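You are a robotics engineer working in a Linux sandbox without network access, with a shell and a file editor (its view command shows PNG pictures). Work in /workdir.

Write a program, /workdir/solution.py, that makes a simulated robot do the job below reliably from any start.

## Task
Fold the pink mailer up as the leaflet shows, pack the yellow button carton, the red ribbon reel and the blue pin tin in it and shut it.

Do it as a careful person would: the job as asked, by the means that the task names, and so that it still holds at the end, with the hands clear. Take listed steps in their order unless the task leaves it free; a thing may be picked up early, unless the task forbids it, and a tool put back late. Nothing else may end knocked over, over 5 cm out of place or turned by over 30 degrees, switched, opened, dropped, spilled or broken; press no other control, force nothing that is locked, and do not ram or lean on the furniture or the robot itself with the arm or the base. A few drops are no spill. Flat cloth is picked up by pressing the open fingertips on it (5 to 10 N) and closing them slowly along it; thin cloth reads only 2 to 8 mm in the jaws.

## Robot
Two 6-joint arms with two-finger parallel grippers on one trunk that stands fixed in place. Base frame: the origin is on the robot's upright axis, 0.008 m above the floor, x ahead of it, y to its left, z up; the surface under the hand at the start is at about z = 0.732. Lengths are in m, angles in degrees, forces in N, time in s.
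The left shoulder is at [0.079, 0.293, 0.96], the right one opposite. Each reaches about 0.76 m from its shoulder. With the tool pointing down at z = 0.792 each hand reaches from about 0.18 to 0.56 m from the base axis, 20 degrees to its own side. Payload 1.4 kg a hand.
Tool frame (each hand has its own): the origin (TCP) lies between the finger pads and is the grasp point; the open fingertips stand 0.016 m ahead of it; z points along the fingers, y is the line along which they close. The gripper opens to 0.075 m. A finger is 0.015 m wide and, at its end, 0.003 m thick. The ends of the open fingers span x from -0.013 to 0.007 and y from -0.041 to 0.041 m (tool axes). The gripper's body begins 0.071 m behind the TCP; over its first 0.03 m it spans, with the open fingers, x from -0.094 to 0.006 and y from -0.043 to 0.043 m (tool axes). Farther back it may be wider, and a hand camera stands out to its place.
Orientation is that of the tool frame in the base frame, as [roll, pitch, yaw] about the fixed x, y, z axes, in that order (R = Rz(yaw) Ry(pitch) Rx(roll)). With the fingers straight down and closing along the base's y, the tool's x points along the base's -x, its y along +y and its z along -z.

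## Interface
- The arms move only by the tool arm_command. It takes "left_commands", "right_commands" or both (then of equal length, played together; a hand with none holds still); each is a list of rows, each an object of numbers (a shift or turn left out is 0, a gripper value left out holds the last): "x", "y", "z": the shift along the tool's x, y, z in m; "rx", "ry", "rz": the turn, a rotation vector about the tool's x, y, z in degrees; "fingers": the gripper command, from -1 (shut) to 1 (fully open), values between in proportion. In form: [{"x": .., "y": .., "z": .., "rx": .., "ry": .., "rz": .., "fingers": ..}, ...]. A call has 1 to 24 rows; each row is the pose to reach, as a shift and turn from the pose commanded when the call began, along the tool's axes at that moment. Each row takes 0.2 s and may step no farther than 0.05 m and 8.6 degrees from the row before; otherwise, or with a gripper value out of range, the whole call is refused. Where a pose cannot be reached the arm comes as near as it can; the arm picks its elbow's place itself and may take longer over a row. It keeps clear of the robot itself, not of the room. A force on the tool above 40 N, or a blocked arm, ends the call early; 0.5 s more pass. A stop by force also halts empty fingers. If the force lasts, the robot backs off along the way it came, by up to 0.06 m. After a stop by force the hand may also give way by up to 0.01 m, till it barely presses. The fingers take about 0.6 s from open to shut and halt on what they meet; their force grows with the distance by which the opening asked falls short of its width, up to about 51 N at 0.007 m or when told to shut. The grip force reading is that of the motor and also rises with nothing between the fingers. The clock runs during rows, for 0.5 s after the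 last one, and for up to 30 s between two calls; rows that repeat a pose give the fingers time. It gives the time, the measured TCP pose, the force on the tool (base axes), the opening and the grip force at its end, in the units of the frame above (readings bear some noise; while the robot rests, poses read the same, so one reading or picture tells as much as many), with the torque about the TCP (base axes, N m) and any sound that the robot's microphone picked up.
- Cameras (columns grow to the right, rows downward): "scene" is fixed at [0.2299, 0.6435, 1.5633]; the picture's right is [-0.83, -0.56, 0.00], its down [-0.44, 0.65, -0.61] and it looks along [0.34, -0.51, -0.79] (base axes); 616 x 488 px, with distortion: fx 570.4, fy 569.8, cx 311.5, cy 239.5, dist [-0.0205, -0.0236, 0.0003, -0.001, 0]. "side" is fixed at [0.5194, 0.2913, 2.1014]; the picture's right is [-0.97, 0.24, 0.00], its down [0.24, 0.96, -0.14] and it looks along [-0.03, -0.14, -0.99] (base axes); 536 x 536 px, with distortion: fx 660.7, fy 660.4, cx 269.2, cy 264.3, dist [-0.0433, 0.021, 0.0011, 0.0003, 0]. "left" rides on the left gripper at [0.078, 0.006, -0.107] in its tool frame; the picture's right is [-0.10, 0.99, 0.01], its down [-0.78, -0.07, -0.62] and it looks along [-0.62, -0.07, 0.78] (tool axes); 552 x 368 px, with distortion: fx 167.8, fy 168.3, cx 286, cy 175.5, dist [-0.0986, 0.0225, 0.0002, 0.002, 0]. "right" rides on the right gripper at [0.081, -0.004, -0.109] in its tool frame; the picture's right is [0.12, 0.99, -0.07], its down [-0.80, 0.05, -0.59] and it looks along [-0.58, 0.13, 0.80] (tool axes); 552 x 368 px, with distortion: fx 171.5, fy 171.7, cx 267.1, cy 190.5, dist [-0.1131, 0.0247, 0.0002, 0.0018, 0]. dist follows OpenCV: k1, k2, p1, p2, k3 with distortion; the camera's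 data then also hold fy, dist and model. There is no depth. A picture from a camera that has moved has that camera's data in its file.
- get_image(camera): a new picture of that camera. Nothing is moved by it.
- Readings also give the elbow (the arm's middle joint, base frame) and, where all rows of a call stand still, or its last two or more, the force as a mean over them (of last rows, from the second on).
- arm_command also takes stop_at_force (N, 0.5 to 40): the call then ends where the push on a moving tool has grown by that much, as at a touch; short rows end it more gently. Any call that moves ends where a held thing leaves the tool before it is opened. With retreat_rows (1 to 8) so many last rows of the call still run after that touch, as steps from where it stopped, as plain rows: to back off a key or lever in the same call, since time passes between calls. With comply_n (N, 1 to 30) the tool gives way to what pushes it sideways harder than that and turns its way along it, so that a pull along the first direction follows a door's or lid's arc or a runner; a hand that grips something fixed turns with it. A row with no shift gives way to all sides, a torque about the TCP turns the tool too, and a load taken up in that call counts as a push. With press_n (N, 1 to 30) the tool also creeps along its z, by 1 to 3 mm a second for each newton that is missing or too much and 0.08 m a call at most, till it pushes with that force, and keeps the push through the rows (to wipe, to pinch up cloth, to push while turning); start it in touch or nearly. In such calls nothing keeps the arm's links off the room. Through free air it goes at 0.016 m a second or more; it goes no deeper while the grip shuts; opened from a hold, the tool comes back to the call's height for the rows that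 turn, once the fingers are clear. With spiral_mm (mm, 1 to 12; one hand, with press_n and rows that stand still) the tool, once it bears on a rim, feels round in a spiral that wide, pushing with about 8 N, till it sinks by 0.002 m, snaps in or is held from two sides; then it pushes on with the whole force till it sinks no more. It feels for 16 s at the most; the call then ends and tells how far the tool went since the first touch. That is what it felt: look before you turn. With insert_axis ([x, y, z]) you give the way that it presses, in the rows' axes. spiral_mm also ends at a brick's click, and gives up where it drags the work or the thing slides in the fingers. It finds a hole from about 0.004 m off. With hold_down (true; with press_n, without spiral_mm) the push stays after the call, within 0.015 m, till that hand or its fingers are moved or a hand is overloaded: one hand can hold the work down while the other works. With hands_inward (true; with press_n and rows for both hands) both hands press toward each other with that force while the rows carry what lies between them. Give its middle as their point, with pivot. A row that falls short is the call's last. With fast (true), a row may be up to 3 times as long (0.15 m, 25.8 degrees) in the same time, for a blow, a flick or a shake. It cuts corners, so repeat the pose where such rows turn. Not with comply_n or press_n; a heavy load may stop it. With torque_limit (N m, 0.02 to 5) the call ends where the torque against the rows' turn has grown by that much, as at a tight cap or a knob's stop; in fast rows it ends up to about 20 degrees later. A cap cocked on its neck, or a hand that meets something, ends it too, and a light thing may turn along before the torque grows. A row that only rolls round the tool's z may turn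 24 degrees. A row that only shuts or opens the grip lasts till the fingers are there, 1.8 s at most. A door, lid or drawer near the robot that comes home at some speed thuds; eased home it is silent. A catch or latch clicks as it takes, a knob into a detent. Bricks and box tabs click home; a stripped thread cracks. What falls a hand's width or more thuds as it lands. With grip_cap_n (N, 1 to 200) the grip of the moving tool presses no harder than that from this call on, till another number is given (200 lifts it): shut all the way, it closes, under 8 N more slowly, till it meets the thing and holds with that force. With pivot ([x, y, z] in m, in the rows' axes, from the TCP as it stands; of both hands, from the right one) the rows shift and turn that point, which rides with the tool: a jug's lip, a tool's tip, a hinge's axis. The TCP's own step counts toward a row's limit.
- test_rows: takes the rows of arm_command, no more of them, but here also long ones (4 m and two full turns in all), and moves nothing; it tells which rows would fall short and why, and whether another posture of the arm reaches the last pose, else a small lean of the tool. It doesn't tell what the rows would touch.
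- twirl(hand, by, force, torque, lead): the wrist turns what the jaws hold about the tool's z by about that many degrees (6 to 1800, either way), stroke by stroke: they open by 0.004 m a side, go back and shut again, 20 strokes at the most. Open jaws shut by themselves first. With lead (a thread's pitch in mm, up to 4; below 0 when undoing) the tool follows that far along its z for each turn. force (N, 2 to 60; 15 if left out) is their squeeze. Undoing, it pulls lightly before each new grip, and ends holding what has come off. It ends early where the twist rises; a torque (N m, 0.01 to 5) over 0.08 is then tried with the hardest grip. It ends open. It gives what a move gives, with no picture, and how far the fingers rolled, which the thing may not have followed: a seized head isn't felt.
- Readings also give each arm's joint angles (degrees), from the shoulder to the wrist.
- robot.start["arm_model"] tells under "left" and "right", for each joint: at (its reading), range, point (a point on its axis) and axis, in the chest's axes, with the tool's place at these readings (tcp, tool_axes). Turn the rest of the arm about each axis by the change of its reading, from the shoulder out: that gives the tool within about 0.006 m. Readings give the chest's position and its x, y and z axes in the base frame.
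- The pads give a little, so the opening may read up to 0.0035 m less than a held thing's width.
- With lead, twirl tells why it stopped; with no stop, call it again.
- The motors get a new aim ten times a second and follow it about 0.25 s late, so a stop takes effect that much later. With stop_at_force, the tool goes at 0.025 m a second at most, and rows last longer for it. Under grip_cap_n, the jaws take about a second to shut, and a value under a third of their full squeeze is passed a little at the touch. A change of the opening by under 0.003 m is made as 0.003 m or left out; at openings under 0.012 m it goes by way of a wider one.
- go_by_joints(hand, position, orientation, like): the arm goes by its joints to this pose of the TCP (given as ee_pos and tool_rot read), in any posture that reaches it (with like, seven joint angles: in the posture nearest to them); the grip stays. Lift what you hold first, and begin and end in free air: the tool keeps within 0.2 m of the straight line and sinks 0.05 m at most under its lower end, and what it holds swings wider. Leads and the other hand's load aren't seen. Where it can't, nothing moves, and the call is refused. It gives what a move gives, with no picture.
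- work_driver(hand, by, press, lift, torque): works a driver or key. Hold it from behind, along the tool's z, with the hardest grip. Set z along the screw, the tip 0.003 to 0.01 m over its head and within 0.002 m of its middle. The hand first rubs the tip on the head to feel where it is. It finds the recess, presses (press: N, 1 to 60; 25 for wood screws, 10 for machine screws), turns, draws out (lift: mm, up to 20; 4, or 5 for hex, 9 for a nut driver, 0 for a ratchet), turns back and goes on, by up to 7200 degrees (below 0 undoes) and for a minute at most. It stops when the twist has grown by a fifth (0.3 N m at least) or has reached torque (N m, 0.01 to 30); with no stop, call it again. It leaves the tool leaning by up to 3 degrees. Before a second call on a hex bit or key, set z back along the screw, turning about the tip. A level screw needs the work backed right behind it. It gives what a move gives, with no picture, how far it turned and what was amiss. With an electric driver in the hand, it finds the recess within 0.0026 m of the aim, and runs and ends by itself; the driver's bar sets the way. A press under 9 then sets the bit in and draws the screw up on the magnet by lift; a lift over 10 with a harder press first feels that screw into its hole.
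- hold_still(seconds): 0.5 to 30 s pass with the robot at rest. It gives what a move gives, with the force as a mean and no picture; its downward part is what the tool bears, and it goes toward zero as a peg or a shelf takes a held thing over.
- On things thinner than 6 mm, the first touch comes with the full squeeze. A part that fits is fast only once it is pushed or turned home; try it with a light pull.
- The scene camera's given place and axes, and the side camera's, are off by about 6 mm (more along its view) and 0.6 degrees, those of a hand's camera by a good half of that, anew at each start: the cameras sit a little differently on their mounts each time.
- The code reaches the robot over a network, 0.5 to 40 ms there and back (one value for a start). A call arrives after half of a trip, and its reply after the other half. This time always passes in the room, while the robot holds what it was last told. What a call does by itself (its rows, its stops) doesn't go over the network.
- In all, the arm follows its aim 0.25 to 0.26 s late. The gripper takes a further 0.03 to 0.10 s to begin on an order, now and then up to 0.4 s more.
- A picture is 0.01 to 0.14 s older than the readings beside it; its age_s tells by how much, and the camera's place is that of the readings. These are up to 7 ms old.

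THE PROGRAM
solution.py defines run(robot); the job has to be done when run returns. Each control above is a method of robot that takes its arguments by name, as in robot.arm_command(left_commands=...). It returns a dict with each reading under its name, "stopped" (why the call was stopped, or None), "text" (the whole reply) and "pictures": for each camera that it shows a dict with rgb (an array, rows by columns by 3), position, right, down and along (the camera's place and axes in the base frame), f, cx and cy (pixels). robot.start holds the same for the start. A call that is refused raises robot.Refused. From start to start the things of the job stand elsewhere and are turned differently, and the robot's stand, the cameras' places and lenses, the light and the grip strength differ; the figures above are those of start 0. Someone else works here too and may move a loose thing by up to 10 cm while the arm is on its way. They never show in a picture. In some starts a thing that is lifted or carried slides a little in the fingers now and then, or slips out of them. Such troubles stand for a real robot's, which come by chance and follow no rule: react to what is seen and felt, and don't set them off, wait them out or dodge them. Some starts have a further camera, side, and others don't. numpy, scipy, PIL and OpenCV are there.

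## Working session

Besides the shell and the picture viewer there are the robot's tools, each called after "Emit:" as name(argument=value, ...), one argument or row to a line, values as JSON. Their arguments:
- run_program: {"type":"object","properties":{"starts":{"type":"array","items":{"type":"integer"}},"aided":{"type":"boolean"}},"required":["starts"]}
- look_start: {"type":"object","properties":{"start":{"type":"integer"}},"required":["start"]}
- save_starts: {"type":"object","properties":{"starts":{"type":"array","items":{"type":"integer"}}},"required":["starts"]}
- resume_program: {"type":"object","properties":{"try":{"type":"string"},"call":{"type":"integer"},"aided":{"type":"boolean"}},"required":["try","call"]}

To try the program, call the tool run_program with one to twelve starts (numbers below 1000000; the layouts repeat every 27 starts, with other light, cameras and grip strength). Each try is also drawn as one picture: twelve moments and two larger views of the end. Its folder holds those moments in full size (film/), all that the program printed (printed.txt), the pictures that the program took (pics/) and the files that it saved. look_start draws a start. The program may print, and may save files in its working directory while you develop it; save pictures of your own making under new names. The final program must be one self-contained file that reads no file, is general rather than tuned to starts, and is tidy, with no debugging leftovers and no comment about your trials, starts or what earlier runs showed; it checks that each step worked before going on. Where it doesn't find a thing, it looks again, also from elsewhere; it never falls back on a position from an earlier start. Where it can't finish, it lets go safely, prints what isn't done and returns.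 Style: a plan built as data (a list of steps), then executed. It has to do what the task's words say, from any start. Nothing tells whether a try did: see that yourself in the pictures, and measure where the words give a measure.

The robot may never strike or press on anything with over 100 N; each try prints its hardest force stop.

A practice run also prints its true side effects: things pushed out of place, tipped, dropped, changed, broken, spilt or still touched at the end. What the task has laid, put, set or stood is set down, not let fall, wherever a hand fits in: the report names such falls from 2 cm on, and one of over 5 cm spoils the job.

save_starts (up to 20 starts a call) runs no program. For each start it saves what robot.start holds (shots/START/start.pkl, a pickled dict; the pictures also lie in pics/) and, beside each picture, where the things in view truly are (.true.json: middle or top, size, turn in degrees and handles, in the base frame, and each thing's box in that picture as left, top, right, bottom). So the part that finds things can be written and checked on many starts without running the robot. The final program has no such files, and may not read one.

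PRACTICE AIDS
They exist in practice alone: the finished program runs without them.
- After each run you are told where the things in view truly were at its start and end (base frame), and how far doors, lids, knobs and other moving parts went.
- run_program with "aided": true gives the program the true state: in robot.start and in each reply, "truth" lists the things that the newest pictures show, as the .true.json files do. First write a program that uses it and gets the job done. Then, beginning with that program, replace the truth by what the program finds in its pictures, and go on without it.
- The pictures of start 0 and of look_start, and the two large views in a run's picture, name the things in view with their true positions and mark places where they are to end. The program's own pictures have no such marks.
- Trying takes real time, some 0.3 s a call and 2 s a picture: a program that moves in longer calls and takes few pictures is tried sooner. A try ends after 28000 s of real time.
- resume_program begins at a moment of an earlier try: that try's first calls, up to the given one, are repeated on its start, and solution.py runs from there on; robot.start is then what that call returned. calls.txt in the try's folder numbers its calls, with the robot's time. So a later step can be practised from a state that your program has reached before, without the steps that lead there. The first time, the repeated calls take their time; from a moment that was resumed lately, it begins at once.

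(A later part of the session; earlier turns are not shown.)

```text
truly, at the end (base frame, m): pink mailer right wall top middle [0.409, 0.045, 0.8], turned to 92.7 degrees (shut 90.0, open 0.0); pink mailer left wall top middle [0.385, 0.223, 0.8], turned to 92.5 degrees (shut 90.0, open 0.0); pink mailer right outer wall middle [0.41, 0.041, 0.769], turned to 89.6 degrees (shut 90.0, open 0.0); pink mailer right lid wing middle [0.409, 0.053, 0.774], turned to 91.3 degrees (shut 90.0, open 0.0); pink mailer right inner wall middle [0.409, 0.048, 0.769], turned to 86.7 degrees (shut 90.0, open 0.0); pink mailer left outer wall middle [0.384, 0.227, 0.769], turned to 89.6 degrees (shut 90.0, open 0.0); pink mailer left lid wing middle [0.387, 0.216, 0.774], turned to 89.2 degrees (shut 90.0, open 0.0); pink mailer left inner wall middle [0.385, 0.22, 0.769], turned to 86.9 degrees (shut 90.0, open 0.0); pink mailer lid middle [0.398, 0.134, 0.798], turned to 91.5 degrees (shut 90.0, open 0.0); notions board middle [0.601, -0.067, 0.74], turned 88.0 degrees; pink mailer tuck flap middle [0.341, 0.126, 0.767], turned to 88.1 degrees (shut 90.0, open 0.0); pink mailer front wall middle [0.338, 0.126, 0.768], turned to 89.4 degrees (shut 90.0, open 0.0); pink mailer back wall middle [0.455, 0.142, 0.769], turned to 90.8 degrees (shut 90.0, open 0.0); open mailing box middle [0.653, 0.531, 0.797], turned -17.0 degrees; small yellow t-shirt middle [0.405, 0.72, 0.77], its own corners (two of the hem, then the upper outer ends) [[0.375, 0.705, 0.748], [0.401, 0.701, 0.74], [0.473, 0.641, 0.74], [0.367, 0.816, 0.741]], the middle of its top edge [0.447, 0.742, 0.741], 21% lying open; washing tub middle [0.404, 0.721, 0.775], turned -84.0 degrees
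truly, parts that move: pink mailer front wall turns from 90 (shut) to 0 (open) degrees: 0 at the start, 0 to 138.2 on the way, 89.4 at the end; pink mailer right front ear turns from 90 (shut) to 0 (open) degrees: -0 at the start, -7 to 150 on the way, 89.5 at the end; pink mailer right outer wall turns from 90 (shut) to 0 (open) degrees: -0 at the start, -0 to 90.5 on the way, 89.6 at the end; pink mailer left front ear turns from 90 (shut) to 0 (open) degrees: -0 at the start, -7 to 148.1 on the way, 89.5 at the end; pink mailer right wall top turns from 90 (shut) to 0 (open) degrees: 0 at the start, 0 to 95.6 on the way, 92.7 at the end; pink mailer left outer wall turns from 90 (shut) to 0 (open) degrees: -0 at the start, -0 to 90.5 on the way, 89.6 at the end; pink mailer back wall turns from 90 (shut) to 0 (open) degrees: -0 at the start, -0 to 143.4 on the way, 90.8 at the end; pink mailer right inner wall turns from 90 (shut) to 0 (open) degrees: 0 at the start, 0 to 109.1 on the way, 86.7 at the end
pack the yellow button carton: the yellow button carton has slipped out of the fingers
pack the blue pin tin: the blue pin tin has slipped out of the fingers

start 19: the program ran to its end; ended at 981 s after 1266 calls; force stops 0; side effects: none; picture: runs/111_start19/film.png
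truly, at the start (base frame, m): pink mailer middle [0.379, 0.203, 0.746], turned -102.0 degrees; yellow button carton middle [0.596, -0.03, 0.763], turned 18.0 degrees; pink mailer inside top [0.382, 0.202, 0.748], turned -102.0 degrees; red ribbon reel middle [0.409, -0.075, 0.762], turned 75.0 degrees; blue pin tin middle [0.482, -0.056, 0.762], turned -34.0 degrees; pink mailer right inner wall middle [0.339, 0.013, 0.746], turned to 0.0 degrees (shut 90.0, open 0.0); pink mailer right wall top middle [0.346, 0.046, 0.746], turned to 0.0 degrees (shut 90.0, open 0.0); pink mailer right outer wall middle [0.353, 0.08, 0.746], turned to -0.0 degrees (shut 90.0, open 0.0); pink mailer front wall middle [0.29, 0.221, 0.746], turned to 0.0 degrees (shut 90.0, open 0.0); pink mailer right front ear middle [0.267, 0.107, 0.746], turned to -0.0 degrees (shut 90.0, open 0.0); notions board middle [0.506, -0.058, 0.75], turned -74.0 degrees; pink mailer right back ear middle [0.442, 0.071, 0.746], turned to 0.0 degrees (shut 90.0, open 0.0); pink mailer left front ear middle [0.315, 0.335, 0.746], turned to -0.0 degrees (shut 90.0, open 0.0); pink mailer back wall middle [0.467, 0.184, 0.746], turned to -0.0 degrees (shut 90.0, open 0.0); pink mailer left outer wall middle [0.404, 0.325, 0.746], turned to -0.0 degrees (shut 90.0, open 0.0); pink mailer right lid wing middle [0.533, 0.063, 0.746], turned to 0.0 degrees (shut 90.0, open 0.0)
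truly, at the end (base frame, m): pink mailer right wall top middle [0.368, 0.058, 0.809], turned to 92.8 degrees (shut 90.0, open 0.0); pink mailer left wall top middle [0.348, 0.237, 0.809], turned to 93.3 degrees (shut 90.0, open 0.0); pink mailer right outer wall middle [0.368, 0.055, 0.778], turned to 89.6 degrees (shut 90.0, open 0.0); pink mailer right lid wing middle [0.368, 0.066, 0.784], turned to 89.1 degrees (shut 90.0, open 0.0); pink mailer right inner wall middle [0.367, 0.062, 0.778], turned to 86.6 degrees (shut 90.0, open 0.0); pink mailer left outer wall middle [0.348, 0.241, 0.778], turned to 89.6 degrees (shut 90.0, open 0.0); notions board middle [0.507, -0.058, 0.75], turned -74.0 degrees; pink mailer left lid wing middle [0.35, 0.229, 0.784], turned to 90.2 degrees (shut 90.0, open 0.0); pink mailer left inner wall middle [0.349, 0.234, 0.778], turned to 86.0 degrees (shut 90.0, open 0.0); pink mailer lid middle [0.358, 0.148, 0.807], turned to 91.1 degrees (shut 90.0, open 0.0); pink mailer back wall middle [0.416, 0.154, 0.778], turned to 91.2 degrees (shut 90.0, open 0.0); pink mailer tuck flap middle [0.302, 0.142, 0.777], turned to 88.5 degrees (shut 90.0, open 0.0); pink mailer front wall middle [0.299, 0.141, 0.778], turned to 89.2 degrees (shut 90.0, open 0.0); small yellow t-shirt middle [0.376, 0.739, 0.779], its own corners (two of the hem, then the upper outer ends) [[0.346, 0.724, 0.758], [0.372, 0.721, 0.75], [0.444, 0.66, 0.75], [0.338, 0.836, 0.751]], the middle of its top edge [0.418, 0.761, 0.751], 21% lying open; washing tub middle [0.375, 0.741, 0.787], turned -84.0 degrees; open mailing box middle [0.667, 0.646, 0.807], turned -132.0 degrees
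truly, parts that move: pink mailer right inner wall turns from 90 (shut) to 0 (open) degrees: 0 at the start, 0 to 109.7 on the way, 86.6 at the end; pink mailer right wall top turns from 90 (shut) to 0 (open) degrees: 0 at the start, 0 to 94.4 on the way, 92.8 at the end; pink mailer right outer wall turns from 90 (shut) to 0 (open) degrees: -0 at the start, -0 to 90.4 on the way, 89.6 at the end; pink mailer front wall turns from 90 (shut) to 0 (open) degrees: 0 at the start, 0 to 141.6 on the way, 89.2 at the end; pink mailer right front ear turns from 90 (shut) to 0 (open) degrees: -0 at the start, -14.1 to 148.6 on the way, 89.5 at the end; pink mailer right back ear turns from 90 (shut) to 0 (open) degrees: 0 at the start, -13.8 to 145.5 on the way, 89.5 at the end; pink mailer left front ear turns from 90 (shut) to 0 (open) degrees: -0 at the start, -14.1 to 147 on the way, 89.5 at the end; pink mailer back wall turns from 90 (shut) to 0 (open) degrees: -0 at the start, -0 to 142.6 on the way, 91.2 at the end

start 35: the program ran to its end; ended at 204 s after 303 calls; force stops 0; side effects: none; picture: runs/111_start35/film.png
truly, at the start (base frame, m): pink mailer middle [0.358, 0.214, 0.735], turned -111.0 degrees; yellow button carton middle [0.476, -0.058, 0.749], turned 56.0 degrees; pink mailer inside top [0.362, 0.213, 0.736], turned -111.0 degrees; red ribbon reel middle [0.314, -0.066, 0.75], turned 148.0 degrees; blue pin tin middle [0.384, -0.084, 0.749], turned 109.0 degrees; notions board middle [0.389, -0.067, 0.737], turned -87.0 degrees; pink mailer right inner wall middle [0.288, 0.033, 0.735], turned to 0.0 degrees (shut 90.0, open 0.0); pink mailer right wall top middle [0.3, 0.065, 0.735], turned to 0.0 degrees (shut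 90.0, open 0.0); pink mailer right back ear middle [0.399, 0.073, 0.735], turned to 0.0 degrees (shut 90.0, open 0.0); pink mailer right outer wall middle [0.313, 0.098, 0.735], turned to -0.0 degrees (shut 90.0, open 0.0); pink mailer front wall middle [0.274, 0.247, 0.735], turned to 0.0 degrees (shut 90.0, open 0.0); pink mailer right lid wing middle [0.488, 0.05, 0.735], turned to 0.0 degrees (shut 90.0, open 0.0); pink mailer right front ear middle [0.233, 0.138, 0.735], turned to -0.0 degrees (shut 90.0, open 0.0); pink mailer left front ear middle [0.317, 0.355, 0.735], turned to -0.0 degrees (shut 90.0, open 0.0); pink mailer back wall middle [0.443, 0.181, 0.735], turned to -0.0 degrees (shut 90.0, open 0.0); pink mailer left outer wall middle [0.403, 0.33, 0.735], turned to -0.0 degrees (shut 90.0, open 0.0)
truly, at the end (base frame, m): pink mailer middle [0.368, 0.214, 0.735], turned -86.0 degrees; yellow button carton middle [0.476, -0.058, 0.749], turned 56.0 degrees; pink mailer inside top [0.372, 0.215, 0.736], turned -86.0 degrees; red ribbon reel middle [0.314, -0.066, 0.75], turned 148.0 degrees; blue pin tin middle [0.384, -0.084, 0.749], turned 109.0 degrees; pink mailer right inner wall middle [0.382, 0.021, 0.735], turned to -0.0 degrees (shut 90.0, open 0.0); pink mailer left inner wall middle [0.354, 0.408, 0.735], turned to 0.0 degrees (shut 90.0, open 0.0); pink mailer right wall top middle [0.379, 0.055, 0.735], turned to 0.1 degrees (shut 90.0, open 0.0); pink mailer left wall top middle [0.356, 0.374, 0.735], turned to 0.1 degrees (shut 90.0, open 0.0); pink mailer right outer wall middle [0.377, 0.09, 0.735], turned to 0.0 degrees (shut 90.0, open 0.0); notions board middle [0.389, -0.067, 0.737], turned -87.0 degrees; pink mailer left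 outer wall middle [0.359, 0.339, 0.735], turned to 0.0 degrees (shut 90.0, open 0.0); pink mailer right front ear middle [0.289, 0.092, 0.745], turned to 0.0 degrees (shut 90.0, open 0.0); pink mailer left front ear middle [0.272, 0.324, 0.745], turned to 0.0 degrees (shut 90.0, open 0.0); pink mailer right back ear middle [0.465, 0.105, 0.735], turned to 0.0 degrees (shut 90.0, open 0.0); pink mailer left back ear middle [0.448, 0.337, 0.735], turned to 0.0 degrees (shut 90.0, open 0.0)
truly, parts that move: pink mailer right inner wall turns from 90 (shut) to 0 (open) degrees: 0 at the start, 0 to 0 on the way, -0 at the end; pink mailer right wall top turns from 90 (shut) to 0 (open) degrees: 0 at the start, 0 to 0.1 on the way, 0.1 at the end; pink mailer right back ear turns from 90 (shut) to 0 (open) degrees: 0 at the start, 0 to 0 on the way, 0 at the end; pink mailer right outer wall turns from 90 (shut) to 0 (open) degrees: -0 at the start, -0 to -0 on the way, 0 at the end; pink mailer front wall turns from 90 (shut) to 0 (open) degrees: 0 at the start, 0 to 42 on the way, 19.1 at the end; pink mailer right lid wing turns from 90 (shut) to 0 (open) degrees: 0 at the start, 0 to 0 on the way, 0 at the end; pink mailer right front ear turns from 90 (shut) to 0 (open) degrees: -0 at the start, -0 to -0 on the way, 0 at the end; pink mailer left front ear turns from 90 (shut) to 0 (open) degrees: -0 at the start, -0 to -0 on the way, 0 at the end
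slide the blank within reach: the blank did not slide all the way
fold the front wall up: right hand would fall short: row 4, 5, 6 (row 4: the arm would meet the robot's body; short by 0.008 m and 0.0 degrees; another posture of the arm reaches the last pose)
fold the front wall up: right hand would fall short: row 3, 4, 5, 6 (row 3: the arm would meet the robot's body; short by 0.005 m and 0.0 degrees; another posture of the arm reaches the last pose)
fold the front wall up: right hand would fall short: row 3, 4, 5, 6 (row 3: the arm would meet the robot's body; short by 0.006 m and 0.0 degrees; another posture of the arm reaches the last pose)

start 41: the program ran to its end; ended at 948 s after 1278 calls; force stops 0; side effects: none; picture: runs/111_start41/film.png
truly, at the start (base frame, m): pink mailer middle [0.328, 0.175, 0.739], turned -79.0 degrees; yellow button carton middle [0.494, -0.106, 0.754], turned -124.0 degrees; pink mailer inside top [0.332, 0.176, 0.74], turned -79.0 degrees; red ribbon reel middle [0.328, -0.105, 0.754], turned -72.0 degrees; blue pin tin middle [0.426, -0.086, 0.754], turned 136.0 degrees; pink mailer right inner wall middle [0.366, -0.015, 0.739], turned to 0.0 degrees (shut 90.0, open 0.0); notions board middle [0.421, -0.108, 0.742], turned -89.0 degrees; pink mailer right wall top middle [0.359, 0.018, 0.739], turned to 0.0 degrees (shut 90.0, open 0.0); pink mailer right outer wall middle [0.352, 0.053, 0.739], turned to -0.0 degrees (shut 90.0, open 0.0); pink mailer right front ear middle [0.263, 0.044, 0.739], turned to -0.0 degrees (shut 90.0, open 0.0); pink mailer front wall middle [0.239, 0.158, 0.739], turned to 0.0 degrees (shut 90.0, open 0.0); pink mailer left front ear middle [0.218, 0.272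, 0.739], turned to -0.0 degrees (shut 90.0, open 0.0); pink mailer right back ear middle [0.438, 0.078, 0.739], turned to 0.0 degrees (shut 90.0, open 0.0); pink mailer back wall middle [0.417, 0.193, 0.739], turned to -0.0 degrees (shut 90.0, open 0.0); pink mailer left outer wall middle [0.304, 0.298, 0.739], turned to -0.0 degrees (shut 90.0, open 0.0); pink mailer left wall top middle [0.297, 0.332, 0.739], turned to 0.0 degrees (shut 90.0, open 0.0)
truly, at the end (base frame, m): pink mailer right wall top middle [0.369, 0.01, 0.802], turned to 92.7 degrees (shut 90.0, open 0.0); pink mailer left wall top middle [0.361, 0.191, 0.802], turned to 92.8 degrees (shut 90.0, open 0.0); notions board middle [0.421, -0.108, 0.742], turned -89.0 degrees; pink mailer right outer wall middle [0.369, 0.007, 0.771], turned to 89.6 degrees (shut 90.0, open 0.0); pink mailer left outer wall middle [0.361, 0.194, 0.771], turned to 89.6 degrees (shut 90.0, open 0.0); pink mailer right lid wing middle [0.369, 0.019, 0.777], turned to 91.8 degrees (shut 90.0, open 0.0); pink mailer left lid wing middle [0.362, 0.183, 0.777], turned to 89.5 degrees (shut 90.0, open 0.0); pink mailer right inner wall middle [0.369, 0.014, 0.771], turned to 86.6 degrees (shut 90.0, open 0.0); pink mailer left inner wall middle [0.361, 0.187, 0.771], turned to 86.6 degrees (shut 90.0, open 0.0); pink mailer lid middle [0.366, 0.101, 0.801], turned to 90.3 degrees (shut 90.0, open 0.0); pink mailer back wall middle [0.424, 0.103, 0.771], turned to 90.8 degrees (shut 90.0, open 0.0); pink mailer tuck flap middle [0.309, 0.098, 0.772], turned to 89.4 degrees (shut 90.0, open 0.0); pink mailer front wall middle [0.306, 0.098, 0.77], turned to 89.4 degrees (shut 90.0, open 0.0); mailer leaflet middle [0.758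, 0.203, 0.87], turned -89.0 degrees; open mailing box middle [0.635, 0.604, 0.799], turned 167.0 degrees; small yellow t-shirt middle [0.379, 0.696, 0.772], its own corners (two of the hem, then the upper outer ends) [[0.347, 0.685, 0.75], [0.373, 0.678, 0.742], [0.436, 0.609, 0.742], [0.354, 0.797, 0.743]], the middle of its top edge [0.423, 0.712, 0.743], 21% lying open
truly, parts that move: pink mailer right inner wall turns from 90 (shut) to 0 (open) degrees: 0 at the start, 0 to 109.8 on the way, 86.6 at the end; pink mailer right wall top turns from 90 (shut) to 0 (open) degrees: 0 at the start, 0 to 98.2 on the way, 92.7 at the end; pink mailer right outer wall turns from 90 (shut) to 0 (open) degrees: -0 at the start, -0.1 to 90.4 on the way, 89.6 at the end; pink mailer right front ear turns from 90 (shut) to 0 (open) degrees: -0 at the start, -13.9 to 149.6 on the way, 89.5 at the end; pink mailer front wall turns from 90 (shut) to 0 (open) degrees: 0 at the start, 0 to 141.5 on the way, 89.4 at the end; pink mailer left front ear turns from 90 (shut) to 0 (open) degrees: -0 at the start, -13.9 to 146.8 on the way, 89.5 at the end; pink mailer right back ear turns from 90 (shut) to 0 (open) degrees: 0 at the start, -15.8 to 150.4 on the way, 89.5 at the end; pink mailer back wall turns from 90 (shut) to 0 (open) degrees: -0 at the start, -0 to 143.3 on the way, 90.8 at the end
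slide the blank within reach: the blank did not slide all the way
lift the front wall off the table: the front crease stands at 4 degrees

start 42: the program ran to its end; ended at 952 s after 1284 calls; force stops 0; side effects: none; picture: runs/111_start42/film.png
truly, at the start (base frame, m): pink mailer middle [0.366, 0.208, 0.732], turned -79.0 degrees; yellow button carton middle [0.532, -0.127, 0.747], turned -68.0 degrees; pink mailer inside top [0.37, 0.209, 0.733], turned -79.0 degrees; red ribbon reel middle [0.347, -0.076, 0.747], turned -166.0 degrees; blue pin tin middle [0.413, -0.114, 0.747], turned 1.0 degrees; notions board middle [0.443, -0.107, 0.734], turned -100.0 degrees; pink mailer right inner wall middle [0.404, 0.018, 0.732], turned to 0.0 degrees (shut 90.0, open 0.0); pink mailer front wall middle [0.278, 0.19, 0.732], turned to 0.0 degrees (shut 90.0, open 0.0); pink mailer right wall top middle [0.397, 0.051, 0.732], turned to 0.0 degrees (shut 90.0, open 0.0); pink mailer right front ear middle [0.301, 0.076, 0.732], turned to -0.0 degrees (shut 90.0, open 0.0); pink mailer right outer wall middle [0.39, 0.085, 0.732], turned to -0.0 degrees (shut 90.0, open 0.0); pink mailer left front ear middle [0.256, 0.304, 0.732], turned to -0.0 degrees (shut 90.0, open 0.0); pink mailer back wall middle [0.455, 0.226, 0.732], turned to -0.0 degrees (shut 90.0, open 0.0); pink mailer left outer wall middle [0.342, 0.33, 0.732], turned to -0.0 degrees (shut 90.0, open 0.0); pink mailer right back ear middle [0.476, 0.111, 0.732], turned to 0.0 degrees (shut 90.0, open 0.0); pink mailer left wall top middle [0.335, 0.365, 0.732], turned to 0.0 degrees (shut 90.0, open 0.0)
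truly, at the end (base frame, m): pink mailer right wall top middle [0.369, 0.006, 0.795], turned to 92.7 degrees (shut 90.0, open 0.0); pink mailer left wall top middle [0.367, 0.186, 0.795], turned to 93.3 degrees (shut 90.0, open 0.0); notions board middle [0.443, -0.107, 0.734], turned -100.0 degrees; pink mailer right outer wall middle [0.37, 0.003, 0.764], turned to 89.6 degrees (shut 90.0, open 0.0); pink mailer right inner wall middle [0.369, 0.01, 0.763], turned to 86.7 degrees (shut 90.0, open 0.0); pink mailer right lid wing middle [0.37, 0.015, 0.769], turned to 93.0 degrees (shut 90.0, open 0.0); pink mailer left outer wall middle [0.367, 0.19, 0.764], turned to 89.6 degrees (shut 90.0, open 0.0); pink mailer left lid wing middle [0.368, 0.177, 0.769], turned to 92.3 degrees (shut 90.0, open 0.0); pink mailer left inner wall middle [0.367, 0.183, 0.763], turned to 86.0 degrees (shut 90.0, open 0.0); pink mailer lid middle [0.369, 0.096, 0.792], turned to 91.5 degrees (shut 90.0, open 0.0); pink mailer back wall middle [0.427, 0.097, 0.763], turned to 90.8 degrees (shut 90.0, open 0.0); pink mailer tuck flap middle [0.312, 0.096, 0.762], turned to 88.1 degrees (shut 90.0, open 0.0); pink mailer front wall middle [0.309, 0.095, 0.763], turned to 89.4 degrees (shut 90.0, open 0.0); small yellow t-shirt middle [0.354, 0.654, 0.765], its own corners (two of the hem, then the upper outer ends) [[0.323, 0.641, 0.743], [0.349, 0.636, 0.736], [0.417, 0.572, 0.736], [0.322, 0.753, 0.736]], the middle of its top edge [0.397, 0.674, 0.736], 21% lying open; open mailing box middle [0.637, 0.527, 0.792], turned -41.0 degrees; washing tub middle [0.353, 0.656, 0.774], turned -87.0 degrees
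truly, parts that move: pink mailer right inner wall turns from 90 (shut) to 0 (open) degrees: 0 at the start, 0 to 110.2 on the way, 86.7 at the end; pink mailer front wall turns from 90 (shut) to 0 (open) degrees: 0 at the start, 0 to 142.2 on the way, 89.4 at the end; pink mailer right wall top turns from 90 (shut) to 0 (open) degrees: 0 at the start, 0 to 93.9 on the way, 92.7 at the end; pink mailer right front ear turns from 90 (shut) to 0 (open) degrees: -0 at the start, -16.1 to 149.5 on the way, 89.5 at the end; pink mailer right outer wall turns from 90 (shut) to 0 (open) degrees: -0 at the start, -0 to 90.4 on the way, 89.6 at the end; pink mailer left front ear turns from 90 (shut) to 0 (open) degrees: -0 at the start, -16.1 to 147.5 on the way, 89.5 at the end; pink mailer back wall turns from 90 (shut) to 0 (open) degrees: -0 at the start, -0 to 142.1 on the way, 90.8 at the end; pink mailer left outer wall turns from 90 (shut) to 0 (open) degrees: -0 at the start, -0 to 90.4 on the way, 89.6 at the end
fold the left back ear in: stopped in row 2 (left hand): the arm was blocked (forearm on something outside); the commanded pose is now the measured one

start 48: the program ran to its end; ended at 390 s after 542 calls; force stops 0; side effects: none; picture: runs/111_start48/film.png
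truly, at the start (base frame, m): pink mailer middle [0.468, 0.069, 0.74], turned -80.0 degrees; yellow button carton middle [0.567, -0.22, 0.755], turned 10.0 degrees; pink mailer inside top [0.472, 0.069, 0.741], turned -80.0 degrees; red ribbon reel middle [0.472, -0.22, 0.755], turned -15.0 degrees; blue pin tin middle [0.418, -0.189, 0.756], turned -68.0 degrees; pink mailer front wall middle [0.379, 0.053, 0.74], turned to 0.0 degrees (shut 90.0, open 0.0); pink mailer left front ear middle [0.36, 0.168, 0.74], turned to -0.0 degrees (shut 90.0, open 0.0); pink mailer right front ear middle [0.4, -0.061, 0.74], turned to -0.0 degrees (shut 90.0, open 0.0); pink mailer left outer wall middle [0.446, 0.192, 0.74], turned to -0.0 degrees (shut 90.0, open 0.0); pink mailer left wall top middle [0.44, 0.226, 0.74], turned to 0.0 degrees (shut 90.0, open 0.0); pink mailer left inner wall middle [0.434, 0.26, 0.74], turned to 0.0 degrees (shut 90.0, open 0.0); pink mailer right outer wall middle [0.49, -0.054, 0.74], turned to -0.0 degrees (shut 90.0, open 0.0); pink mailer right wall top middle [0.496, -0.089, 0.74], turned to 0.0 degrees (shut 90.0, open 0.0); pink mailer back wall middle [0.557, 0.084, 0.74], turned to -0.0 degrees (shut 90.0, open 0.0); pink mailer left back ear middle [0.536, 0.199, 0.74], turned to 0.0 degrees (shut 90.0, open 0.0); pink mailer right inner wall middle [0.502, -0.123, 0.74], turned to 0.0 degrees (shut 90.0, open 0.0)
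truly, at the end (base frame, m): pink mailer middle [0.379, 0.069, 0.74], turned -106.0 degrees; yellow button carton middle [0.567, -0.221, 0.755], turned 11.0 degrees; pink mailer inside top [0.382, 0.068, 0.742], turned -106.0 degrees; red ribbon reel middle [0.472, -0.222, 0.755], turned -14.0 degrees; blue pin tin middle [0.417, -0.192, 0.756], turned -67.0 degrees; pink mailer left inner wall middle [0.434, 0.255, 0.741], turned to -0.0 degrees (shut 90.0, open 0.0); pink mailer right inner wall middle [0.324, -0.117, 0.742], turned to 0.7 degrees (shut 90.0, open 0.0); pink mailer left wall top middle [0.424, 0.222, 0.74], turned to 0.0 degrees (shut 90.0, open 0.0); pink mailer right wall top middle [0.333, -0.085, 0.741], turned to 0.9 degrees (shut 90.0, open 0.0); pink mailer left front ear middle [0.365, 0.168, 0.776], turned to 86.7 degrees (shut 90.0, open 0.0); pink mailer left outer wall middle [0.414, 0.189, 0.74], turned to 0.4 degrees (shut 90.0, open 0.0); pink mailer right back ear middle [0.425, -0.066, 0.759], turned to -4.2 degrees (shut 90.0, open 0.0); pink mailer left back ear middle [0.467, 0.141, 0.78], turned to 81.3 degrees (shut 90.0, open 0.0); pink mailer right outer wall middle [0.343, -0.051, 0.74], turned to 0.5 degrees (shut 90.0, open 0.0); pink mailer right lid wing middle [0.492, -0.074, 0.821], turned to 0.2 degrees (shut 90.0, open 0.0); pink mailer right front ear middle [0.281, -0.024, 0.769], turned to -0.5 degrees (shut 90.0, open 0.0)
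truly, parts that move: pink mailer front wall turns from 90 (shut) to 0 (open) degrees: 0 at the start, 0 to 139.5 on the way, 74.7 at the end; pink mailer left front ear turns from 90 (shut) to 0 (open) degrees: -0 at the start, -9.7 to 149.1 on the way, 86.7 at the end; pink mailer right front ear turns from 90 (shut) to 0 (open) degrees: -0 at the start, -9.7 to -0 on the way, -0.5 at the end; pink mailer left outer wall turns from 90 (shut) to 0 (open) degrees: -0 at the start, -0 to 3.1 on the way, 0.4 at the end; pink mailer left wall top turns from 90 (shut) to 0 (open) degrees: 0 at the start, 0 to 0.1 on the way, 0 at the end; pink mailer left inner wall turns from 90 (shut) to 0 (open) degrees: 0 at the start, 0 to 0 on the way, -0 at the end; pink mailer right outer wall turns from 90 (shut) to 0 (open) degrees: -0 at the start, -0 to 2.2 on the way, 0.5 at the end; pink mailer right wall top turns from 90 (shut) to 0 (open) degrees: 0 at the start, 0 to 0.9 on the way, 0.9 at the end
fold the left front ear in: the left front ear crease stands at 0 degrees
fold the front wall up: the mailer is not in sight
fold the front wall up: the mailer is not in sight
fold the front wall up: the mailer is not in sight

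start 28: the program ran to its end; ended at 951 s after 1288 calls; force stops 0; side effects: none; picture: runs/111_start28/film.png
truly, at the start (base frame, m): pink mailer middle [0.348, 0.169, 0.737], turned -66.0 degrees; yellow button carton middle [0.399, -0.129, 0.752], turned -8.0 degrees; pink mailer inside top [0.352, 0.171, 0.738], turned -66.0 degrees; red ribbon reel middle [0.487, -0.105, 0.753], turned 165.0 degrees; blue pin tin middle [0.55, -0.132, 0.751], turned -20.0 degrees; pink mailer back wall middle [0.431, 0.206, 0.737], turned to -0.0 degrees (shut 90.0, open 0.0); pink mailer left outer wall middle [0.298, 0.283, 0.737], turned to -0.0 degrees (shut 90.0, open 0.0); pink mailer front wall middle [0.266, 0.133, 0.737], turned to 0.0 degrees (shut 90.0, open 0.0); pink mailer left back ear middle [0.383, 0.311, 0.737], turned to 0.0 degrees (shut 90.0, open 0.0); pink mailer left wall top middle [0.284, 0.315, 0.737], turned to 0.0 degrees (shut 90.0, open 0.0); pink mailer left front ear middle [0.22, 0.239, 0.737], turned to -0.0 degrees (shut 90.0, open 0.0); pink mailer right outer wall middle [0.399, 0.055, 0.737], turned to -0.0 degrees (shut 90.0, open 0.0); pink mailer left inner wall middle [0.27, 0.347, 0.737], turned to 0.0 degrees (shut 90.0, open 0.0); pink mailer right back ear middle [0.477, 0.099, 0.737], turned to 0.0 degrees (shut 90.0, open 0.0); pink mailer lid middle [0.512, 0.242, 0.737], turned to -0.0 degrees (shut 90.0, open 0.0); pink mailer right front ear middle [0.314, 0.027, 0.737], turned to -0.0 degrees (shut 90.0, open 0.0)
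truly, at the end (base frame, m): pink mailer left wall top middle [0.381, 0.188, 0.799], turned to 93.5 degrees (shut 90.0, open 0.0); pink mailer right wall top middle [0.394, 0.008, 0.799], turned to 92.7 degrees (shut 90.0, open 0.0); pink mailer right outer wall middle [0.394, 0.005, 0.768], turned to 89.6 degrees (shut 90.0, open 0.0); notions board middle [0.483, -0.12, 0.74], turned 96.0 degrees; pink mailer left outer wall middle [0.38, 0.192, 0.768], turned to 89.6 degrees (shut 90.0, open 0.0); pink mailer right lid wing middle [0.394, 0.017, 0.774], turned to 90.4 degrees (shut 90.0, open 0.0); pink mailer left lid wing middle [0.382, 0.18, 0.774], turned to 91.7 degrees (shut 90.0, open 0.0); pink mailer right inner wall middle [0.394, 0.012, 0.768], turned to 86.6 degrees (shut 90.0, open 0.0); pink mailer left inner wall middle [0.381, 0.185, 0.768], turned to 85.8 degrees (shut 90.0, open 0.0); pink mailer lid middle [0.388, 0.098, 0.797], turned to 91.5 degrees (shut 90.0, open 0.0); pink mailer back wall middle [0.446, 0.103, 0.768], turned to 90.8 degrees (shut 90.0, open 0.0); pink mailer tuck flap middle [0.331, 0.094, 0.767], turned to 88.1 degrees (shut 90.0, open 0.0); pink mailer front wall middle [0.328, 0.094, 0.768], turned to 89.4 degrees (shut 90.0, open 0.0); small yellow t-shirt middle [0.402, 0.674, 0.77], its own corners (two of the hem, then the upper outer ends) [[0.371, 0.662, 0.748], [0.397, 0.656, 0.74], [0.464, 0.591, 0.74], [0.371, 0.773, 0.741]], the middle of its top edge [0.445, 0.693, 0.741], 21% lying open; washing tub middle [0.401, 0.676, 0.777], turned -87.0 degrees
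truly, parts that move: pink mailer back wall turns from 90 (shut) to 0 (open) degrees: -0 at the start, -0 to 144.6 on the way, 90.8 at the end; pink mailer left outer wall turns from 90 (shut) to 0 (open) degrees: -0 at the start, -0 to 90.5 on the way, 89.6 at the end; pink mailer front wall turns from 90 (shut) to 0 (open) degrees: 0 at the start, 0 to 141.6 on the way, 89.4 at the end; pink mailer left back ear turns from 90 (shut) to 0 (open) degrees: 0 at the start, -19.5 to 145.5 on the way, 89.5 at the end; pink mailer left wall top turns from 90 (shut) to 0 (open) degrees: 0 at the start, 0 to 97.8 on the way, 93.5 at the end; pink mailer left front ear turns from 90 (shut) to 0 (open) degrees: -0 at the start, -14 to 147.8 on the way, 89.5 at the end; pink mailer right outer wall turns from 90 (shut) to 0 (open) degrees: -0 at the start, -0.1 to 90.4 on the way, 89.6 at the end; pink mailer left inner wall turns from 90 (shut) to 0 (open) degrees: 0 at the start, 0 to 104.3 on the way, 85.8 at the end
lift the front wall off the table: the front crease stands at 6 degrees

start 33: the program ran to its end; ended at 1090 s after 1450 calls; force stops 0; side effects: ml buttons was dropped, not set down; yellow button carton was let fall 5 cm into its place; picture: runs/111_start33/film.png
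truly, at the start (base frame, m): pink mailer middle [0.451, 0.136, 0.732], turned -73.0 degrees; yellow button carton middle [0.698, -0.179, 0.748], turned 75.0 degrees; pink mailer inside top [0.455, 0.137, 0.734], turned -73.0 degrees; red ribbon reel middle [0.535, -0.164, 0.748], turned 7.0 degrees; blue pin tin middle [0.607, -0.198, 0.747], turned -150.0 degrees; pink mailer front wall middle [0.365, 0.108, 0.732], turned to -0.0 degrees (shut 90.0, open 0.0); pink mailer left front ear middle [0.331, 0.22, 0.732], turned to -0.0 degrees (shut 90.0, open 0.0); pink mailer right front ear middle [0.401, -0.002, 0.732], turned to -0.0 degrees (shut 90.0, open 0.0); pink mailer left outer wall middle [0.413, 0.255, 0.732], turned to -0.0 degrees (shut 90.0, open 0.0); pink mailer left wall top middle [0.403, 0.288, 0.732], turned to 0.0 degrees (shut 90.0, open 0.0); pink mailer right outer wall middle [0.488, 0.016, 0.732], turned to -0.0 degrees (shut 90.0, open 0.0); pink mailer left inner wall middle [0.392, 0.321, 0.732], turned to 0.0 degrees (shut 90.0, open 0.0); pink mailer back wall middle [0.537, 0.163, 0.732], turned to -0.0 degrees (shut 90.0, open 0.0); pink mailer right wall top middle [0.499, -0.017, 0.732], turned to 0.0 degrees (shut 90.0, open 0.0); pink mailer left back ear middle [0.501, 0.273, 0.732], turned to 0.0 degrees (shut 90.0, open 0.0); pink mailer right inner wall middle [0.509, -0.05, 0.732], turned to 0.0 degrees (shut 90.0, open 0.0)
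truly, at the end (base frame, m): pink mailer right wall top middle [0.444, -0.018, 0.795], turned to 92.8 degrees (shut 90.0, open 0.0); pink mailer left wall top middle [0.444, 0.162, 0.795], turned to 92.9 degrees (shut 90.0, open 0.0); pink mailer right outer wall middle [0.444, -0.022, 0.764], turned to 89.6 degrees (shut 90.0, open 0.0); pink mailer right lid wing middle [0.445, -0.01, 0.77], turned to 90.3 degrees (shut 90.0, open 0.0); pink mailer right inner wall middle [0.444, -0.014, 0.764], turned to 86.5 degrees (shut 90.0, open 0.0); pink mailer left outer wall middle [0.444, 0.165, 0.764], turned to 89.6 degrees (shut 90.0, open 0.0); pink mailer left lid wing middle [0.445, 0.154, 0.77], turned to 89.2 degrees (shut 90.0, open 0.0); pink mailer left inner wall middle [0.444, 0.158, 0.764], turned to 86.4 degrees (shut 90.0, open 0.0); pink mailer lid middle [0.445, 0.072, 0.793], turned to 91.5 degrees (shut 90.0, open 0.0); notions board middle [0.609, -0.177, 0.735], turned -83.0 degrees; pink mailer back wall middle [0.503, 0.072, 0.764], turned to 90.8 degrees (shut 90.0, open 0.0); pink mailer tuck flap middle [0.388, 0.072, 0.763], turned to 88.1 degrees (shut 90.0, open 0.0); pink mailer front wall middle [0.385, 0.072, 0.764], turned to 89.4 degrees (shut 90.0, open 0.0); small yellow t-shirt middle [0.504, 0.625, 0.765], its own corners (two of the hem, then the upper outer ends) [[0.473, 0.611, 0.743], [0.499, 0.606, 0.736], [0.568, 0.543, 0.736], [0.469, 0.722, 0.736]], the middle of its top edge [0.546, 0.645, 0.736], 21% lying open; washing tub middle [0.503, 0.626, 0.772], turned -86.0 degrees; open mailing box middle [0.798, 0.521, 0.793], turned 146.0 degrees
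truly, parts that move: pink mailer front wall turns from 90 (shut) to 0 (open) degrees: -0 at the start, -0 to 141.1 on the way, 89.4 at the end; pink mailer left front ear turns from 90 (shut) to 0 (open) degrees: -0 at the start, -13 to 149.1 on the way, 89.5 at the end; pink mailer right front ear turns from 90 (shut) to 0 (open) degrees: -0 at the start, -13 to 150.1 on the way, 89.5 at the end; pink mailer left outer wall turns from 90 (shut) to 0 (open) degrees: -0 at the start, -0 to 90.4 on the way, 89.6 at the end; pink mailer left wall top turns from 90 (shut) to 0 (open) degrees: 0 at the start, 0 to 94 on the way, 92.9 at the end; pink mailer right outer wall turns from 90 (shut) to 0 (open) degrees: -0 at the start, -0 to 90.5 on the way, 89.6 at the end; pink mailer left inner wall turns from 90 (shut) to 0 (open) degrees: 0 at the start, 0 to 111.3 on the way, 86.4 at the end; pink mailer back wall turns from 90 (shut) to 0 (open) degrees: -0 at the start, -0 to 148 on the way, 90.8 at the end
pack the yellow button carton: the yellow button carton had to be moved first
pack the yellow button carton: the yellow button carton has slipped out of the fingers
pack the yellow button carton: the yellow button carton had to be moved first
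pack the yellow button carton: the yellow button carton had to be moved first
pack the yellow button carton: the yellow button carton had to be moved first
pack the yellow button carton: the yellow button carton had to be moved first

start 38: the program ran to its end; ended at 950 s after 1292 calls; force stops 0; side effects: none; picture: runs/111_start38/film.png
truly, at the start (base frame, m): pink mailer middle [0.331, 0.151, 0.733], turned -91.0 degrees; yellow button carton middle [0.486, -0.178, 0.748], turned -176.0 degrees; pink mailer inside top [0.335, 0.151, 0.735], turned -91.0 degrees; red ribbon reel middle [0.298, -0.206, 0.749], turned 64.0 degrees; blue pin tin middle [0.389, -0.202, 0.748], turned -76.0 degrees; notions board middle [0.39, -0.192, 0.736], turned -91.0 degrees; pink mailer right outer wall middle [0.329, 0.026, 0.733], turned to -0.0 degrees (shut 90.0, open 0.0); pink mailer right inner wall middle [0.329, -0.043, 0.733], turned to 0.0 degrees (shut 90.0, open 0.0); pink mailer right front ear middle [0.24, 0.036, 0.733], turned to -0.0 degrees (shut 90.0, open 0.0); pink mailer right wall top middle [0.329, -0.009, 0.733], turned to 0.0 degrees (shut 90.0, open 0.0); pink mailer front wall middle [0.24, 0.152, 0.733], turned to 0.0 degrees (shut 90.0, open 0.0); pink mailer right back ear middle [0.419, 0.034, 0.733], turned to 0.0 degrees (shut 90.0, open 0.0); pink mailer back wall middle [0.421, 0.15, 0.733], turned to -0.0 degrees (shut 90.0, open 0.0); pink mailer left outer wall middle [0.332, 0.276, 0.733], turned to -0.0 degrees (shut 90.0, open 0.0); pink mailer left front ear middle [0.243, 0.268, 0.733], turned to -0.0 degrees (shut 90.0, open 0.0); pink mailer right lid wing middle [0.51, 0.044, 0.733], turned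 to 0.0 degrees (shut 90.0, open 0.0)
truly, at the end (base frame, m): pink mailer right wall top middle [0.335, -0.066, 0.796], turned to 92.6 degrees (shut 90.0, open 0.0); pink mailer left wall top middle [0.348, 0.114, 0.796], turned to 92.7 degrees (shut 90.0, open 0.0); notions board middle [0.39, -0.192, 0.736], turned -91.0 degrees; pink mailer right outer wall middle [0.334, -0.069, 0.765], turned to 89.6 degrees (shut 90.0, open 0.0); pink mailer left outer wall middle [0.348, 0.118, 0.765], turned to 89.6 degrees (shut 90.0, open 0.0); pink mailer right lid wing middle [0.336, -0.057, 0.77], turned to 90.4 degrees (shut 90.0, open 0.0); pink mailer right inner wall middle [0.335, -0.062, 0.765], turned to 86.8 degrees (shut 90.0, open 0.0); pink mailer left lid wing middle [0.349, 0.106, 0.77], turned to 89.0 degrees (shut 90.0, open 0.0); pink mailer left inner wall middle [0.348, 0.11, 0.765], turned to 86.7 degrees (shut 90.0, open 0.0); pink mailer lid middle [0.342, 0.024, 0.794], turned to 91.5 degrees (shut 90.0, open 0.0); pink mailer back wall middle [0.4, 0.02, 0.765], turned to 90.8 degrees (shut 90.0, open 0.0); pink mailer tuck flap middle [0.285, 0.029, 0.763], turned to 88.1 degrees (shut 90.0, open 0.0); pink mailer front wall middle [0.282, 0.029, 0.764], turned to 89.4 degrees (shut 90.0, open 0.0); small yellow t-shirt middle [0.419, 0.638, 0.766], its own corners (two of the hem, then the upper outer ends) [[0.386, 0.63, 0.744], [0.412, 0.621, 0.737], [0.47, 0.548, 0.737], [0.4, 0.74, 0.737]], the middle of its top edge [0.464, 0.652, 0.737], 21% lying open; mailer leaflet middle [0.772, 0.076, 0.864], turned -89.0 degrees; washing tub middle [0.418, 0.64, 0.775], turned -95.0 degrees
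truly, parts that move: pink mailer right outer wall turns from 90 (shut) to 0 (open) degrees: -0 at the start, -0 to 90.4 on the way, 89.6 at the end; pink mailer right inner wall turns from 90 (shut) to 0 (open) degrees: 0 at the start, 0 to 110.5 on the way, 86.8 at the end; pink mailer right front ear turns from 90 (shut) to 0 (open) degrees: -0 at the start, -4.6 to 149.4 on the way, 89.5 at the end; pink mailer right wall top turns from 90 (shut) to 0 (open) degrees: 0 at the start, 0 to 93.9 on the way, 92.6 at the end; pink mailer front wall turns from 90 (shut) to 0 (open) degrees: 0 at the start, 0 to 137 on the way, 89.4 at the end; pink mailer right back ear turns from 90 (shut) to 0 (open) degrees: 0 at the start, -13.8 to 146.4 on the way, 89.5 at the end; pink mailer back wall turns from 90 (shut) to 0 (open) degrees: -0 at the start, -0 to 142.6 on the way, 90.8 at the end; pink mailer left outer wall turns from 90 (shut) to 0 (open) degrees: -0 at the start, -0 to 90.4 on the way, 89.6 at the end
shut the lid: the right hand is caught on something

start 52: the program ran to its end; ended at 689 s after 935 calls; force stops 0; side effects: none; picture: runs/111_start52/film.png
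truly, at the start (base frame, m): pink mailer middle [0.401, 0.124, 0.748], turned -94.0 degrees; yellow button carton middle [0.638, -0.203, 0.763], turned -52.0 degrees; pink mailer inside top [0.405, 0.123, 0.749], turned -94.0 degrees; red ribbon reel middle [0.468, -0.184, 0.764], turned -101.0 degrees; blue pin tin middle [0.563, -0.222, 0.763], turned -2.0 degrees; pink mailer front wall middle [0.312, 0.131, 0.748], turned to 0.0 degrees (shut 90.0, open 0.0); pink mailer right front ear middle [0.304, 0.015, 0.748], turned to -0.0 degrees (shut 90.0, open 0.0); pink mailer left front ear middle [0.322, 0.246, 0.748], turned to -0.0 degrees (shut 90.0, open 0.0); pink mailer right outer wall middle [0.392, -0.001, 0.748], turned to -0.0 degrees (shut 90.0, open 0.0); pink mailer left outer wall middle [0.411, 0.248, 0.748], turned to -0.0 degrees (shut 90.0, open 0.0); pink mailer right wall top middle [0.389, -0.036, 0.748], turned to 0.0 degrees (shut 90.0, open 0.0); pink mailer back wall middle [0.492, 0.117, 0.748], turned to -0.0 degrees (shut 90.0, open 0.0); pink mailer left wall top middle [0.414, 0.283, 0.748], turned to 0.0 degrees (shut 90.0, open 0.0); pink mailer right inner wall middle [0.387, -0.07, 0.748], turned to 0.0 degrees (shut 90.0, open 0.0); pink mailer right back ear middle [0.481, 0.001, 0.748], turned to 0.0 degrees (shut 90.0, open 0.0); pink mailer left back ear middle [0.499, 0.233, 0.748], turned to 0.0 degrees (shut 90.0, open 0.0)
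truly, at the end (base frame, m): pink mailer middle [0.287, 0.186, 0.748], turned -143.0 degrees; yellow button carton middle [0.636, -0.208, 0.763], turned -54.0 degrees; pink mailer inside top [0.289, 0.183, 0.749], turned -143.0 degrees; red ribbon reel middle [0.468, -0.185, 0.764], turned -101.0 degrees; blue pin tin middle [0.559, -0.223, 0.763], turned -3.0 degrees; pink mailer right wall top middle [0.215, 0.131, 0.811], turned to 93.1 degrees (shut 90.0, open 0.0); pink mailer left lid wing middle [0.406, 0.204, 0.869], turned to -0.7 degrees (shut 90.0, open 0.0); pink mailer right inner wall middle [0.218, 0.133, 0.78], turned to 86.2 degrees (shut 90.0, open 0.0); pink mailer right outer wall middle [0.213, 0.129, 0.78], turned to 89.6 degrees (shut 90.0, open 0.0); pink mailer right lid wing middle [0.238, 0.076, 0.869], turned to -0.2 degrees (shut 90.0, open 0.0); pink mailer front wall middle [0.251, 0.233, 0.779], turned to 89.8 degrees (shut 90.0, open 0.0); pink mailer left wall top middle [0.359, 0.241, 0.811], turned to 92.1 degrees (shut 90.0, open 0.0); pink mailer lid middle [0.322, 0.14, 0.868], turned to -0.1 degrees (shut 90.0, open 0.0); pink mailer left outer wall middle [0.361, 0.243, 0.78], turned to 89.6 degrees (shut 90.0, open 0.0); pink mailer left inner wall middle [0.356, 0.238, 0.78], turned to 87.3 degrees (shut 90.0, open 0.0); pink mailer tuck flap middle [0.322, 0.14, 0.954], turned to -1.1 degrees (shut 90.0, open 0.0)
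truly, parts that move: pink mailer front wall turns from 90 (shut) to 0 (open) degrees: 0 at the start, 0 to 139.2 on the way, 89.8 at the end; pink mailer right front ear turns from 90 (shut) to 0 (open) degrees: -0 at the start, -9.1 to 151 on the way, 89.5 at the end; pink mailer left front ear turns from 90 (shut) to 0 (open) degrees: -0 at the start, -9.1 to 149.3 on the way, 89.5 at the end; pink mailer right outer wall turns from 90 (shut) to 0 (open) degrees: -0 at the start, -0 to 90.4 on the way, 89.6 at the end; pink mailer left outer wall turns from 90 (shut) to 0 (open) degrees: -0 at the start, -0 to 90.4 on the way, 89.6 at the end; pink mailer right wall top turns from 90 (shut) to 0 (open) degrees: 0 at the start, 0 to 94.4 on the way, 93.1 at the end; pink mailer back wall turns from 90 (shut) to 0 (open) degrees: -0 at the start, -0 to 142.2 on the way, 90.7 at the end; pink mailer left wall top turns from 90 (shut) to 0 (open) degrees: 0 at the start, 0 to 98 on the way, 92.1 at the end
pack the yellow button carton: stopped in row 11 (right hand): the arm was blocked (forearm on something outside); the commanded pose is now the measured one
move the box between the arms: right hand would fall short: row 1, 2, 3, 4, 5, 6 (row 1: the arm would meet the robot's body; short by 0.009 m and 1.0 degrees; no clear posture reaches the last pose from here)
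move the box between the arms: a hand was held up on its way
move the box between the arms: right hand would fall short: row 4 (row 4: the arm would meet the robot's body; short by 0.025 m and 3.0 degrees; no clear posture reaches the last pose from here)
```

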